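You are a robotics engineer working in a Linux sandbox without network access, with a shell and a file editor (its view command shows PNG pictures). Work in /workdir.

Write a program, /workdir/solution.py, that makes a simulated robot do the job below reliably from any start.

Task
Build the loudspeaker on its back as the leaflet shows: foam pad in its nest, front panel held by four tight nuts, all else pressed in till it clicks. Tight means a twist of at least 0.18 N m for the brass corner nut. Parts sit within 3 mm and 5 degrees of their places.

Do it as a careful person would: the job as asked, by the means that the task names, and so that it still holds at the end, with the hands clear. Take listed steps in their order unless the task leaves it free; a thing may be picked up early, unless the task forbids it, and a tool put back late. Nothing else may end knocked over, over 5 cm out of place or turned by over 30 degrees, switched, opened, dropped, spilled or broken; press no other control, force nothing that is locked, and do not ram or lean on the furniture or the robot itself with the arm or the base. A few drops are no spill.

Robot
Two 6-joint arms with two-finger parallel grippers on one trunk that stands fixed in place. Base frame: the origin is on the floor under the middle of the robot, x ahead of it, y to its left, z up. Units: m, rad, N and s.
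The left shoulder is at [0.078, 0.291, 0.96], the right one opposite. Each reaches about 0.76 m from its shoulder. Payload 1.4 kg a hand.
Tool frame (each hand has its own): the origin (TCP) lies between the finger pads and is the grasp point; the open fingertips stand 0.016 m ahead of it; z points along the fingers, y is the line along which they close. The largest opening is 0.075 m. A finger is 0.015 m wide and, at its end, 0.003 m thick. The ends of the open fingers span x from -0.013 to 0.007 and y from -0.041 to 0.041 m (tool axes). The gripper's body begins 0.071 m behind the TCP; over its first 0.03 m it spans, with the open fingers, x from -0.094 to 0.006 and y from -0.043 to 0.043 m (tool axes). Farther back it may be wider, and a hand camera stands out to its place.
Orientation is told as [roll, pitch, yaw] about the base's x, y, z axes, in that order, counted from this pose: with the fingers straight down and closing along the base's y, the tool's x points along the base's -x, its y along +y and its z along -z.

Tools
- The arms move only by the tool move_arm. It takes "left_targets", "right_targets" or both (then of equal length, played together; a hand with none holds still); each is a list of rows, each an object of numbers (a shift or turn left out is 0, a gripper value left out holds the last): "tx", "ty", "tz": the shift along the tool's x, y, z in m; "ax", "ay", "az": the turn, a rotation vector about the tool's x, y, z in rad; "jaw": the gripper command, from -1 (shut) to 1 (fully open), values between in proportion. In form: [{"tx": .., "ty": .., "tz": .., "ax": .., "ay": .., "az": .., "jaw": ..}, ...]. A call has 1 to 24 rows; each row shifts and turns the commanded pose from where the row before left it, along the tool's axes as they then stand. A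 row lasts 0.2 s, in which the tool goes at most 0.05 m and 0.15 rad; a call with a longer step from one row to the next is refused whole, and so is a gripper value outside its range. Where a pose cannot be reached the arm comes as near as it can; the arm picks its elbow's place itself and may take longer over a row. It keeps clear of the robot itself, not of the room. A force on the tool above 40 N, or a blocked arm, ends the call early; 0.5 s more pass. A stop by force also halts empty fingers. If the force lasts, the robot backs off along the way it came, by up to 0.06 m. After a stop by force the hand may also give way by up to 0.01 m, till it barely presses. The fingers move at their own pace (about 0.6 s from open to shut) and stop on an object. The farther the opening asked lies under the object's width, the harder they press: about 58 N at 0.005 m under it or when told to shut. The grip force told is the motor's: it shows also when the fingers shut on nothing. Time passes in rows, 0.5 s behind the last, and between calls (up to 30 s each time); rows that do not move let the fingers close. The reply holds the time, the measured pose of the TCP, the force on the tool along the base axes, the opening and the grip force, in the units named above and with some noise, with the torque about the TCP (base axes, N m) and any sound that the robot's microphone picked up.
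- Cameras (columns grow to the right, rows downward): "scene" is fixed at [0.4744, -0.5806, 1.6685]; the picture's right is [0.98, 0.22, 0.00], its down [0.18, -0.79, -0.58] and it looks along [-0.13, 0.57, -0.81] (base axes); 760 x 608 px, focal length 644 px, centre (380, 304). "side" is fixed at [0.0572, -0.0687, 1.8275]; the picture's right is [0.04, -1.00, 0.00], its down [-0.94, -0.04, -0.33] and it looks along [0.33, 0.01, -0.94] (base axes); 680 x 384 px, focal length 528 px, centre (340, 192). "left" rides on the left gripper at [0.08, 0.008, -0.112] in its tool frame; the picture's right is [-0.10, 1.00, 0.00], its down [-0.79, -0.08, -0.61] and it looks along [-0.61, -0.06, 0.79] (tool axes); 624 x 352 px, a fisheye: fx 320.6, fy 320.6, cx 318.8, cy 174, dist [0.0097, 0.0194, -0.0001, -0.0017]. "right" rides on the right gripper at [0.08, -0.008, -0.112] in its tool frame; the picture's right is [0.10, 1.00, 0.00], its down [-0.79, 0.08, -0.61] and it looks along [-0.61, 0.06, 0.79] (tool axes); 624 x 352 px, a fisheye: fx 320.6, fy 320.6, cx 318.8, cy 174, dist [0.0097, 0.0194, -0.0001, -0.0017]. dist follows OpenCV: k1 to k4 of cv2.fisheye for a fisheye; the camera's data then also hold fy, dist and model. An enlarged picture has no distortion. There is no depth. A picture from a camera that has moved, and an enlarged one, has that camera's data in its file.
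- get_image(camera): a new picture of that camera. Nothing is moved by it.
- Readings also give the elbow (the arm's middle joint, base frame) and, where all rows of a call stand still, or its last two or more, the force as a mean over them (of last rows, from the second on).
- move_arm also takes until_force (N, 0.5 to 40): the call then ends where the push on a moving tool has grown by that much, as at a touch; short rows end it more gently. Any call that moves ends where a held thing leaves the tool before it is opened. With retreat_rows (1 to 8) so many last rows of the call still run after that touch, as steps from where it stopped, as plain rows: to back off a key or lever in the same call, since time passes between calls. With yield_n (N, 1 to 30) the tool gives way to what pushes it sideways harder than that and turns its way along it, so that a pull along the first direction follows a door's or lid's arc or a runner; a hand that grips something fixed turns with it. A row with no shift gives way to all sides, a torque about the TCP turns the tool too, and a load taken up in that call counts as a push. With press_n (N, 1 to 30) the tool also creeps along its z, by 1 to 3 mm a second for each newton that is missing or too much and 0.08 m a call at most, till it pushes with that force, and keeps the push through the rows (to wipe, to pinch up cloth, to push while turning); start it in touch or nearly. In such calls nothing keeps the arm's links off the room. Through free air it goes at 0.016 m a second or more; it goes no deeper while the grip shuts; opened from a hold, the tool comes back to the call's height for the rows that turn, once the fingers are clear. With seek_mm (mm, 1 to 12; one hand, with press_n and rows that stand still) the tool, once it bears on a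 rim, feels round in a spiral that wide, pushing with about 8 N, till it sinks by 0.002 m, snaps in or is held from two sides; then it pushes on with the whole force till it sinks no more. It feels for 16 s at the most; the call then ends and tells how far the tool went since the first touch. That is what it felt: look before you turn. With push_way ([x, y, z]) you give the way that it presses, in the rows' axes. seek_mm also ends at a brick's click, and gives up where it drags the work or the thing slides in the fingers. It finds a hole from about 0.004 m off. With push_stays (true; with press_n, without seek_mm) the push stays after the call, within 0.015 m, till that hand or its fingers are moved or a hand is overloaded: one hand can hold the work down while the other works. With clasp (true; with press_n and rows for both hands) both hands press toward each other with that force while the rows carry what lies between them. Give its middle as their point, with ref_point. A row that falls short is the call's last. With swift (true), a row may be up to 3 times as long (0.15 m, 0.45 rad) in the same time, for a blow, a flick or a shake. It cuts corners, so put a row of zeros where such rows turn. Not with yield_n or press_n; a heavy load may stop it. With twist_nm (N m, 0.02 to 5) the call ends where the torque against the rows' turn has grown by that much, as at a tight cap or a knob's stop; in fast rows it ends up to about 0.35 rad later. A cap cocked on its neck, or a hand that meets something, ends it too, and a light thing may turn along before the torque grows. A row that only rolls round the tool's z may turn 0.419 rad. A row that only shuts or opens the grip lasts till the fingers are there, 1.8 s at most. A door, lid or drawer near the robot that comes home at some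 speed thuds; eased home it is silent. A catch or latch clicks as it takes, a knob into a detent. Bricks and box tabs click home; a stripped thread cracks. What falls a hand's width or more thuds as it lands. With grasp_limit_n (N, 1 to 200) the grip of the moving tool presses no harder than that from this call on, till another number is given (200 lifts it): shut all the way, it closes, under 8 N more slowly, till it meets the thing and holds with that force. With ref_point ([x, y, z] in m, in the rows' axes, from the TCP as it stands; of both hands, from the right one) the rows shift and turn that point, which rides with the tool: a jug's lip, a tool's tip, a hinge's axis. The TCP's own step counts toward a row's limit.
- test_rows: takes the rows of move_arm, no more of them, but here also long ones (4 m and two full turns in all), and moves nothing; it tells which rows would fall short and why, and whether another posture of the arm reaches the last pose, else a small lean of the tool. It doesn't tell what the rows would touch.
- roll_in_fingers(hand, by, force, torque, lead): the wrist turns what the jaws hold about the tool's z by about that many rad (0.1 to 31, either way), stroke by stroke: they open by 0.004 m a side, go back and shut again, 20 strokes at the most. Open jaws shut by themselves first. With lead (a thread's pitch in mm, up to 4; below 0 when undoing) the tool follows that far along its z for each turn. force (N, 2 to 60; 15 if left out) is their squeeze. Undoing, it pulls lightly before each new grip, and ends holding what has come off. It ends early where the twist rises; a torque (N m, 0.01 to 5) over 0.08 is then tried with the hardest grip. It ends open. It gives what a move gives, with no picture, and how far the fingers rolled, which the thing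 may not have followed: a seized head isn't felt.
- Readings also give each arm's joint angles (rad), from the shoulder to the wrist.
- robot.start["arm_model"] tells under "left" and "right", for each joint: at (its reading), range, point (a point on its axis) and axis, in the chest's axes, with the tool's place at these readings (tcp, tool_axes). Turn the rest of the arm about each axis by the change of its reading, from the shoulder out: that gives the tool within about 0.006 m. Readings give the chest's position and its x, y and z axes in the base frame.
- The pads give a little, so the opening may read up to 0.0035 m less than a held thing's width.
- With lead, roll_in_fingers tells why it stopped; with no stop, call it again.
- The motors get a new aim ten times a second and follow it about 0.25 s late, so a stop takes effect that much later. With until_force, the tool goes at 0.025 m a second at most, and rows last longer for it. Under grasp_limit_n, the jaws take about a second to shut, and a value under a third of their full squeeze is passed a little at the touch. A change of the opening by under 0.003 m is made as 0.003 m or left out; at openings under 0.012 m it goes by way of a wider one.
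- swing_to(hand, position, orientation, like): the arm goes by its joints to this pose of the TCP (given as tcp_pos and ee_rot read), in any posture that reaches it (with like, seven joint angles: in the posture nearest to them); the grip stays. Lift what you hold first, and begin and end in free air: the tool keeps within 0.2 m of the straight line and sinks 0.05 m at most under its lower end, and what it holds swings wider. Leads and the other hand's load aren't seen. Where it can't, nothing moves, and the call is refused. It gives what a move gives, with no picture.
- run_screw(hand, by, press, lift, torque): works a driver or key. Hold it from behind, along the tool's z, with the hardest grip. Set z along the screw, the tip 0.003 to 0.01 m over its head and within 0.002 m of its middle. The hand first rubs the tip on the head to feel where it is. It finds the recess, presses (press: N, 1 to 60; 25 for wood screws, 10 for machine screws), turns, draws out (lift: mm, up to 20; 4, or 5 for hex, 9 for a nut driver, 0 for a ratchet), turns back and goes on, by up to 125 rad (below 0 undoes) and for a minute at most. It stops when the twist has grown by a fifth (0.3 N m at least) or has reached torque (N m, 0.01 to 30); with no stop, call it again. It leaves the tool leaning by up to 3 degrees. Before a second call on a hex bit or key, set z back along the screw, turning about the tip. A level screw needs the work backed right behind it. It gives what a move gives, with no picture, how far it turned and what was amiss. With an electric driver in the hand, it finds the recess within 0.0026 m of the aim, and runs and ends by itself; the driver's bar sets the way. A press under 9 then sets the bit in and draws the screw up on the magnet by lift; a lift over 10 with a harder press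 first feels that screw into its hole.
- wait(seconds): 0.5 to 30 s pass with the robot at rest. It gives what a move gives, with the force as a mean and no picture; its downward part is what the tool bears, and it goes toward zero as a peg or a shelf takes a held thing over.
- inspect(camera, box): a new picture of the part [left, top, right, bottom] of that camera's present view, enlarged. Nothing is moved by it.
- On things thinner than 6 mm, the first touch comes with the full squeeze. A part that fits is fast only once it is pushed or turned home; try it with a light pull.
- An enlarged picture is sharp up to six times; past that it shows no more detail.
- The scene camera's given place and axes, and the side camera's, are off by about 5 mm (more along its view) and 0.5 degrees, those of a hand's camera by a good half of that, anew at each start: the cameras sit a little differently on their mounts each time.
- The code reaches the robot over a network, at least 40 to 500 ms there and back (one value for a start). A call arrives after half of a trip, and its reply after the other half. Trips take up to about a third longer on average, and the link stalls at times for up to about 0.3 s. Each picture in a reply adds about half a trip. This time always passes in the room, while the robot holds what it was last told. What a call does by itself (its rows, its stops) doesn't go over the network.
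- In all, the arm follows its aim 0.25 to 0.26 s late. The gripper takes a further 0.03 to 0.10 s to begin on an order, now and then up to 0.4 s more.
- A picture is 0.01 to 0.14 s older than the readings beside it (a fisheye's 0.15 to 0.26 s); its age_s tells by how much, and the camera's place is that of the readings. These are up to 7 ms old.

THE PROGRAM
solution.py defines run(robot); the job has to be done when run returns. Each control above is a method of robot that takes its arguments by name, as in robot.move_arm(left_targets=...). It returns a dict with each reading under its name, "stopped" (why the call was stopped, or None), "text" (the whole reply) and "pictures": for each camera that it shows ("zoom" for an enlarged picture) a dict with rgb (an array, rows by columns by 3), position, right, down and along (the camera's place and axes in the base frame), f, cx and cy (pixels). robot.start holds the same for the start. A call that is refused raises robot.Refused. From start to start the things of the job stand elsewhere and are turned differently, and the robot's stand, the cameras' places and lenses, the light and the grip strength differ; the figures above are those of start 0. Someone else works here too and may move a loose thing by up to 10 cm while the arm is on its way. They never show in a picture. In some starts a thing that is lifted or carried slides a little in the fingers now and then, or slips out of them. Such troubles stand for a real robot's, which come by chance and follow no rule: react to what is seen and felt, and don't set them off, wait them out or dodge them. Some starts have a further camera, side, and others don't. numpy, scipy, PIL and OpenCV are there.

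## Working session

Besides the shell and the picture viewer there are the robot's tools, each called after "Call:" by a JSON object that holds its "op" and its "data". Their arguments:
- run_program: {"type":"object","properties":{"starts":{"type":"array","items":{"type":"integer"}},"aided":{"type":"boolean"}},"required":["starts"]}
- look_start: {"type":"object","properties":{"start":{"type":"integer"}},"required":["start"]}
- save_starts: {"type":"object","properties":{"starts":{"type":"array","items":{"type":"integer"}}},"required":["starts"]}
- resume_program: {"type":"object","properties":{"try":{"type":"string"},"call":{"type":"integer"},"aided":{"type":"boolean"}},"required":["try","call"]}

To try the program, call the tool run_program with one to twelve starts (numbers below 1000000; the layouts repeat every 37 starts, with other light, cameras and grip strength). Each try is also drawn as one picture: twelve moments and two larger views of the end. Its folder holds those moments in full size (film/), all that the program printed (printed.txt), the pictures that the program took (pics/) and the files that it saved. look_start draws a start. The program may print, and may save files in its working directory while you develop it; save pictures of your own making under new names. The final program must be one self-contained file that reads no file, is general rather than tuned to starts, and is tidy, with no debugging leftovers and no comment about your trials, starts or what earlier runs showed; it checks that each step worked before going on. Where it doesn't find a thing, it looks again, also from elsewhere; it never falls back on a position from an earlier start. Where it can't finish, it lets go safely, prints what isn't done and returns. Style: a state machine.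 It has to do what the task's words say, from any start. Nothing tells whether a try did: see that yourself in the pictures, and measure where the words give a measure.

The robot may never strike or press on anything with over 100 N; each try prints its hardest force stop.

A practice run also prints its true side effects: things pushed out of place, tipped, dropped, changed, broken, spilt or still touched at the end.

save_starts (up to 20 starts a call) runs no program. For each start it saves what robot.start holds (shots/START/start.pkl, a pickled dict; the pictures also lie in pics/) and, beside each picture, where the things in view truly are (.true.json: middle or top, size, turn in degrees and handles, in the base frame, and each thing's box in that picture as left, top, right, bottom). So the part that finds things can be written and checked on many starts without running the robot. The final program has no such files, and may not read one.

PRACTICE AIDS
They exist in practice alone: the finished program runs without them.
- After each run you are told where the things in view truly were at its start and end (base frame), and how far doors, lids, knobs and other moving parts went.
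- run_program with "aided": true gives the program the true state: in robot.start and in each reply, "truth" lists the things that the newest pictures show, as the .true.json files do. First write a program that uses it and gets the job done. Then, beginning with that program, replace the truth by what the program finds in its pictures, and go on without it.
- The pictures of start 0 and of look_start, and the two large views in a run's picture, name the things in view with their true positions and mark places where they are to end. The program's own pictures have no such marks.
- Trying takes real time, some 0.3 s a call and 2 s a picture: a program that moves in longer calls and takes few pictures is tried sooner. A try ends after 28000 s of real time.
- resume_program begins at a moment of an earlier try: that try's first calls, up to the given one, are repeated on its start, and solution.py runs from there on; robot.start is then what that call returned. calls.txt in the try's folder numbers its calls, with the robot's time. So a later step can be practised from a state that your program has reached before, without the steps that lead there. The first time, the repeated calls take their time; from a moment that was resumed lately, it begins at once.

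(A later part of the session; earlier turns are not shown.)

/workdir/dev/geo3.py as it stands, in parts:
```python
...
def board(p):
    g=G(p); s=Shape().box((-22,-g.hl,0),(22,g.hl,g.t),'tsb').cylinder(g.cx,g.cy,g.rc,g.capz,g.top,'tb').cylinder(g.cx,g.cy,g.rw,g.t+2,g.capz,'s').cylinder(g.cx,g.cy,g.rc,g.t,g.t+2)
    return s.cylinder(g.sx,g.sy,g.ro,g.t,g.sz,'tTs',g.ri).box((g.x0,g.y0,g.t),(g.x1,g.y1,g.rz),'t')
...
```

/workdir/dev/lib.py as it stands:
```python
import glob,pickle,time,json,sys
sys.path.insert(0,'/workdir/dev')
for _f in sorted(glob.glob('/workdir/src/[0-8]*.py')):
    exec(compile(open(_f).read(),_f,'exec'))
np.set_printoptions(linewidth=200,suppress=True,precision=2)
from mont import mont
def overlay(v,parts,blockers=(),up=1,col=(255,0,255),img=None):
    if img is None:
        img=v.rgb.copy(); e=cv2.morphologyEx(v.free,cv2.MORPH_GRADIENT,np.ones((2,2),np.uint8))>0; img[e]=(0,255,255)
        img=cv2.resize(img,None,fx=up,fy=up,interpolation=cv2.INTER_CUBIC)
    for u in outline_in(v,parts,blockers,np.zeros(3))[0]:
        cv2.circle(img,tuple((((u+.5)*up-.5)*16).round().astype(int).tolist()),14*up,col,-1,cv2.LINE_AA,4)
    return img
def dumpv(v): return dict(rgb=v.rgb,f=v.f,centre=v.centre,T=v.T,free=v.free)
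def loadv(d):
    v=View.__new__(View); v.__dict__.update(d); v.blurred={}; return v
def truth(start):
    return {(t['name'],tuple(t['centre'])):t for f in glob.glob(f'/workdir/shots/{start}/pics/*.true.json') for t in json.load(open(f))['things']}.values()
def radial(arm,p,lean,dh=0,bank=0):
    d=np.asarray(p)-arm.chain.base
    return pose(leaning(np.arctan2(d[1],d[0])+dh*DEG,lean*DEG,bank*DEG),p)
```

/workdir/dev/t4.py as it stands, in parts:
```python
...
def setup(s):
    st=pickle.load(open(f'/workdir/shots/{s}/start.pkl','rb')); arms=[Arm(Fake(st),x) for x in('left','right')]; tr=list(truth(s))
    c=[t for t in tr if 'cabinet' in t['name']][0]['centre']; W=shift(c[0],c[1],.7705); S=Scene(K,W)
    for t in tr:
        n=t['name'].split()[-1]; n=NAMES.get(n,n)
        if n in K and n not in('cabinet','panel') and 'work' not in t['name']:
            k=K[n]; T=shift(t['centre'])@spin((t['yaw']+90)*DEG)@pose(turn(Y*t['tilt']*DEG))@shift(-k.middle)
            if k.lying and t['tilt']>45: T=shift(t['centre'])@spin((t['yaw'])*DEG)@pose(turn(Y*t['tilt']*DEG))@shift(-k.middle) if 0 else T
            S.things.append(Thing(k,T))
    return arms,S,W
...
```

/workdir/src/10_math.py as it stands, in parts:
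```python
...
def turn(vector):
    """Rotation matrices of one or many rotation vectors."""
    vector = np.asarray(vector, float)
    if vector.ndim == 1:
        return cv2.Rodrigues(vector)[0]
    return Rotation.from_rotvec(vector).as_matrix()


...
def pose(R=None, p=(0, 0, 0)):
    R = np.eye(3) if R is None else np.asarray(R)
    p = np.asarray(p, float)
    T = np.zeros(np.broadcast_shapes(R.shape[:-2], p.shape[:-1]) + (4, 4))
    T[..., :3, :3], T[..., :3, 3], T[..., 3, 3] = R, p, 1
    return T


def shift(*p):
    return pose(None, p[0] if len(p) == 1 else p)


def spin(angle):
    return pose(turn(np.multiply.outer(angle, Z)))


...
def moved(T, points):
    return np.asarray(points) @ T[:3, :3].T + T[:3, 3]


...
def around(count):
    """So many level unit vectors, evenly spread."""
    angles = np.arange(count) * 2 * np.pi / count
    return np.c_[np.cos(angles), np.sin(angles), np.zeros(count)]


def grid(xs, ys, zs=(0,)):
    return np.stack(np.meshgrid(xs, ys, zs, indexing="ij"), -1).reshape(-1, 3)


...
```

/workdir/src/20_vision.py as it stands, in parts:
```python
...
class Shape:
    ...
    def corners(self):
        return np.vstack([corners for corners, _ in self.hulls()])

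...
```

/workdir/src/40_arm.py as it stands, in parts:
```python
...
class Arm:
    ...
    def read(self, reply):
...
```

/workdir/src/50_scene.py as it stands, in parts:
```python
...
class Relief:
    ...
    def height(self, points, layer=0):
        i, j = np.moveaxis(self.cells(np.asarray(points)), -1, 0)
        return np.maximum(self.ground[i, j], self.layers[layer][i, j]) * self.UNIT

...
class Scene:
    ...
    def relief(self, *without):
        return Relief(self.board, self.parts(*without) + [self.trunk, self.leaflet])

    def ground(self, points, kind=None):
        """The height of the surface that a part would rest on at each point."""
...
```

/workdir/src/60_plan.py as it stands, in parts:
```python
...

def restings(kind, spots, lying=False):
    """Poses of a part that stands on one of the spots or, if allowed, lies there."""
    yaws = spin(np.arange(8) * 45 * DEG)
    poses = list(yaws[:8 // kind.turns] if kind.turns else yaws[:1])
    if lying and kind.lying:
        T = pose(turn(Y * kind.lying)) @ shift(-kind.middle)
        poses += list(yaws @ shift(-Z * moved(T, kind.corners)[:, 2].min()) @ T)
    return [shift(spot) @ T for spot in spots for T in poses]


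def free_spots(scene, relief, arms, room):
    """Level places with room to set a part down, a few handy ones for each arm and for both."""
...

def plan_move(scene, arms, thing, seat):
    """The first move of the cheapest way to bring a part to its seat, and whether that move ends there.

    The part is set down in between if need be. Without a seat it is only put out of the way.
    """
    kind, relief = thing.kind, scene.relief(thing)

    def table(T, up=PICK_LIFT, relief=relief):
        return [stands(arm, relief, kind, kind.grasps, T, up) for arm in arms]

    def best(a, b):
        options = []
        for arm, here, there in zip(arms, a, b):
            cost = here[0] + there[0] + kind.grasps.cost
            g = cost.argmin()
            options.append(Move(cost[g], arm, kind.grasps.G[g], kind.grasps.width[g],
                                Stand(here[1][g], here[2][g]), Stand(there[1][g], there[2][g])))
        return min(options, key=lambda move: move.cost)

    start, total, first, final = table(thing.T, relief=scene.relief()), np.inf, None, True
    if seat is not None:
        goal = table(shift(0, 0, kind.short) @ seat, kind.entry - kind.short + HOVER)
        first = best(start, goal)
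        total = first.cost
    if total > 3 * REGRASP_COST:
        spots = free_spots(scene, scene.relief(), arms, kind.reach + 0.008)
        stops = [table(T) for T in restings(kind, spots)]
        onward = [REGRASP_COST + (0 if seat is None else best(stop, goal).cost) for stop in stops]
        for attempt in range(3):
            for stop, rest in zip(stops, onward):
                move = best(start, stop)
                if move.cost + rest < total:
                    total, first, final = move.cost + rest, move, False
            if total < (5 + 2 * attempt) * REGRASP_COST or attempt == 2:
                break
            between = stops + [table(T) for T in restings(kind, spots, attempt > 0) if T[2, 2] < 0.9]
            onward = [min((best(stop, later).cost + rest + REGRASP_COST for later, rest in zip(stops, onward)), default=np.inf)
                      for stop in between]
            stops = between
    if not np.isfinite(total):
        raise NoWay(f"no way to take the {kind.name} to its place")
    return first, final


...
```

```bash
cd /workdir; python3 - <<'EOF'
s=open('src/60_plan.py').read()
a=s.index('def restings'); b=s.index('def plan_move')
s=s[:a]+'''def free_spots(scene, relief, arms, kind):
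    """Level places with room to set a part down, a few handy ones for each arm and for both."""
    spots = moved(scene.board, grid(range(-130, 131, 10), range(-440, 451, 10)) * MM)
    spots[:, 2] = scene.ground(spots, scene.cabinet.kind)
    rings = np.vstack([r * around(12) for r in np.arange(0, 0.075, 0.008)])
    points = spots[:, None] + rings
    level = (np.abs(relief.height(points, 1) - spots[:, 2:]) < 0.002) & (points[..., 0] > scene.board[0, 3] - 0.155)
    free = np.where(level, 0.08, np.linalg.norm(rings, axis=1)).min(1)
    roomy = free > np.abs(kind.corners[:, :2]).max(0).min() + 0.008
    spots, free = spots[roomy], free[roomy]
    reach = np.array([np.linalg.norm((spots - arm.chain.base)[:, :2], axis=1) for arm in arms])
    chosen = []
    for worth in [free - 0.4 * np.abs(r - 0.33) for r in reach for _ in range(2)] + [0.5 * free - reach.max(0)] * 3:
        for other in chosen:
            worth = np.where(np.linalg.norm(spots - other, axis=1) < 0.04, -np.inf, worth)
        if len(worth) and np.isfinite(worth.max()):
            chosen.append(spots[worth.argmax()])
    return chosen + [moved(scene.panel.T, np.array([40, 0, FACE - RIM]) * MM)] * (kind.name in ("crossover", "foam"))


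def restings(scene, relief, kind, spots):
    """The poses in which a part has room to stand or lie on the spots."""
    yaws = spin(np.arange(8) * 45 * DEG)
    poses = list(yaws[:8 // kind.turns] if kind.turns else yaws[:1])
    if kind.lying:
        T = pose(turn(Y * kind.lying)) @ shift(-kind.middle)
        poses += list(yaws @ shift(-Z * moved(T, kind.corners)[:, 2].min()) @ T)
    placed = [(shift(spot) @ T, moved(T, kind.skin) + spot, spot[2]) for spot in spots for T in poses]
    return [T for T, skin, z in placed if relief.height(skin, 3).max() < z + 0.002 < scene.ground(skin, kind).min() + 0.004]


'''+s[b:]
s=s.replace('''        spots = free_spots(scene, scene.relief(), arms, kind.reach + 0.008)
        stops = [table(T) for T in restings(kind, spots)]
''','''        places = restings(scene, relief, kind, free_spots(scene, crowded if seat is None else relief, arms, kind))
        stops = [table(T) for T in places if T[2, 2] > 0.9]
''')
s=s.replace('between = stops + [table(T) for T in restings(kind, spots, attempt > 0) if T[2, 2] < 0.9]','between = stops + [table(T) for T in places if attempt and T[2, 2] < 0.9]')
s=s.replace('kind, relief = thing.kind, scene.relief(thing)\n\n    def table','kind, relief, crowded = thing.kind, scene.relief(thing), scene.relief()\n\n    def table').replace('table(thing.T, relief=scene.relief())','table(thing.T, relief=crowded)')
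open('src/60_plan.py','w').write(s)
s=open('dev/t4.py').read()
s=s.replace("@shift(-k.middle) if 0 else T","@shift(-k.middle)").replace("if k.lying and t['tilt']>45","if t['tilt']>45")
open('dev/t4.py','w').write(s)
EOF
cd dev; export OMP_NUM_THREADS=1 OPENBLAS_NUM_THREADS=1; python3 t7.py
```

```text
0 tube [ 0.43 -0.05  0.79] [0.07 0.99 0.1 ]
   left 13 2.37583640167465 -96/4/15 0.046
      reachable 751 4.500000000000001 2.47862047268399 -94/9/0
      bad [] []
   right 37 1.6743767842308714 86/36/0 0.046
      reachable 952 4.500000000000001 8.313663238433744 -94/-36/0
      bad [] []
   plan 2.8695109167939634 False 2.193626880645752
4 capacitor [0.19 0.12 0.78] [0.45 0.89 0.  ]
   left 4 4.929257990003936 63/-10/0 0.027
      reachable 2668 2.5 3.830430036984911 63/-15/0
      bad [] []
   right 0 inf 63/135/0 0.0
      reachable 867 -17.184928796940447 3.7872416515302154 63/-5/0
      bad [[  7.   -29.81 -34.  ]
 [  7.   -35.5  -46.  ]
 [  7.   -41.5  -58.  ]] [[0.22 0.12 0.83]
 [0.23 0.11 0.84]
 [0.23 0.11 0.85]]
   plan 5.583705854960959 False 4.334049224853516
7 crossover [0.31 0.27 0.79] [0. 0. 1.]
   left 1327 0.5700698407734086 -71/0/0 0.05
      reachable 1449 4.500000000000001 16.315874295615316 -131/-35/0
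      bad [] []
   right 59 1.837577157329754 79/35/0 0.05
      reachable 107 4.500000000000001 15.321884179091306 29/40/0
      bad [] []
   plan 1.1492525008163315 False 1.489593267440796
15 crossover [0.22 0.35 0.78] [-0.14  0.36  0.92]
   left 102 3.630039033052487 32/-15/-23 0.05
      reachable 1395 2.032191681998974 16.232191681998962 -69/3/0
      bad [] []
   right 0 inf 111/-58/0 0.0
   plan 4.290176417027096 False 1.7192165851593018
```

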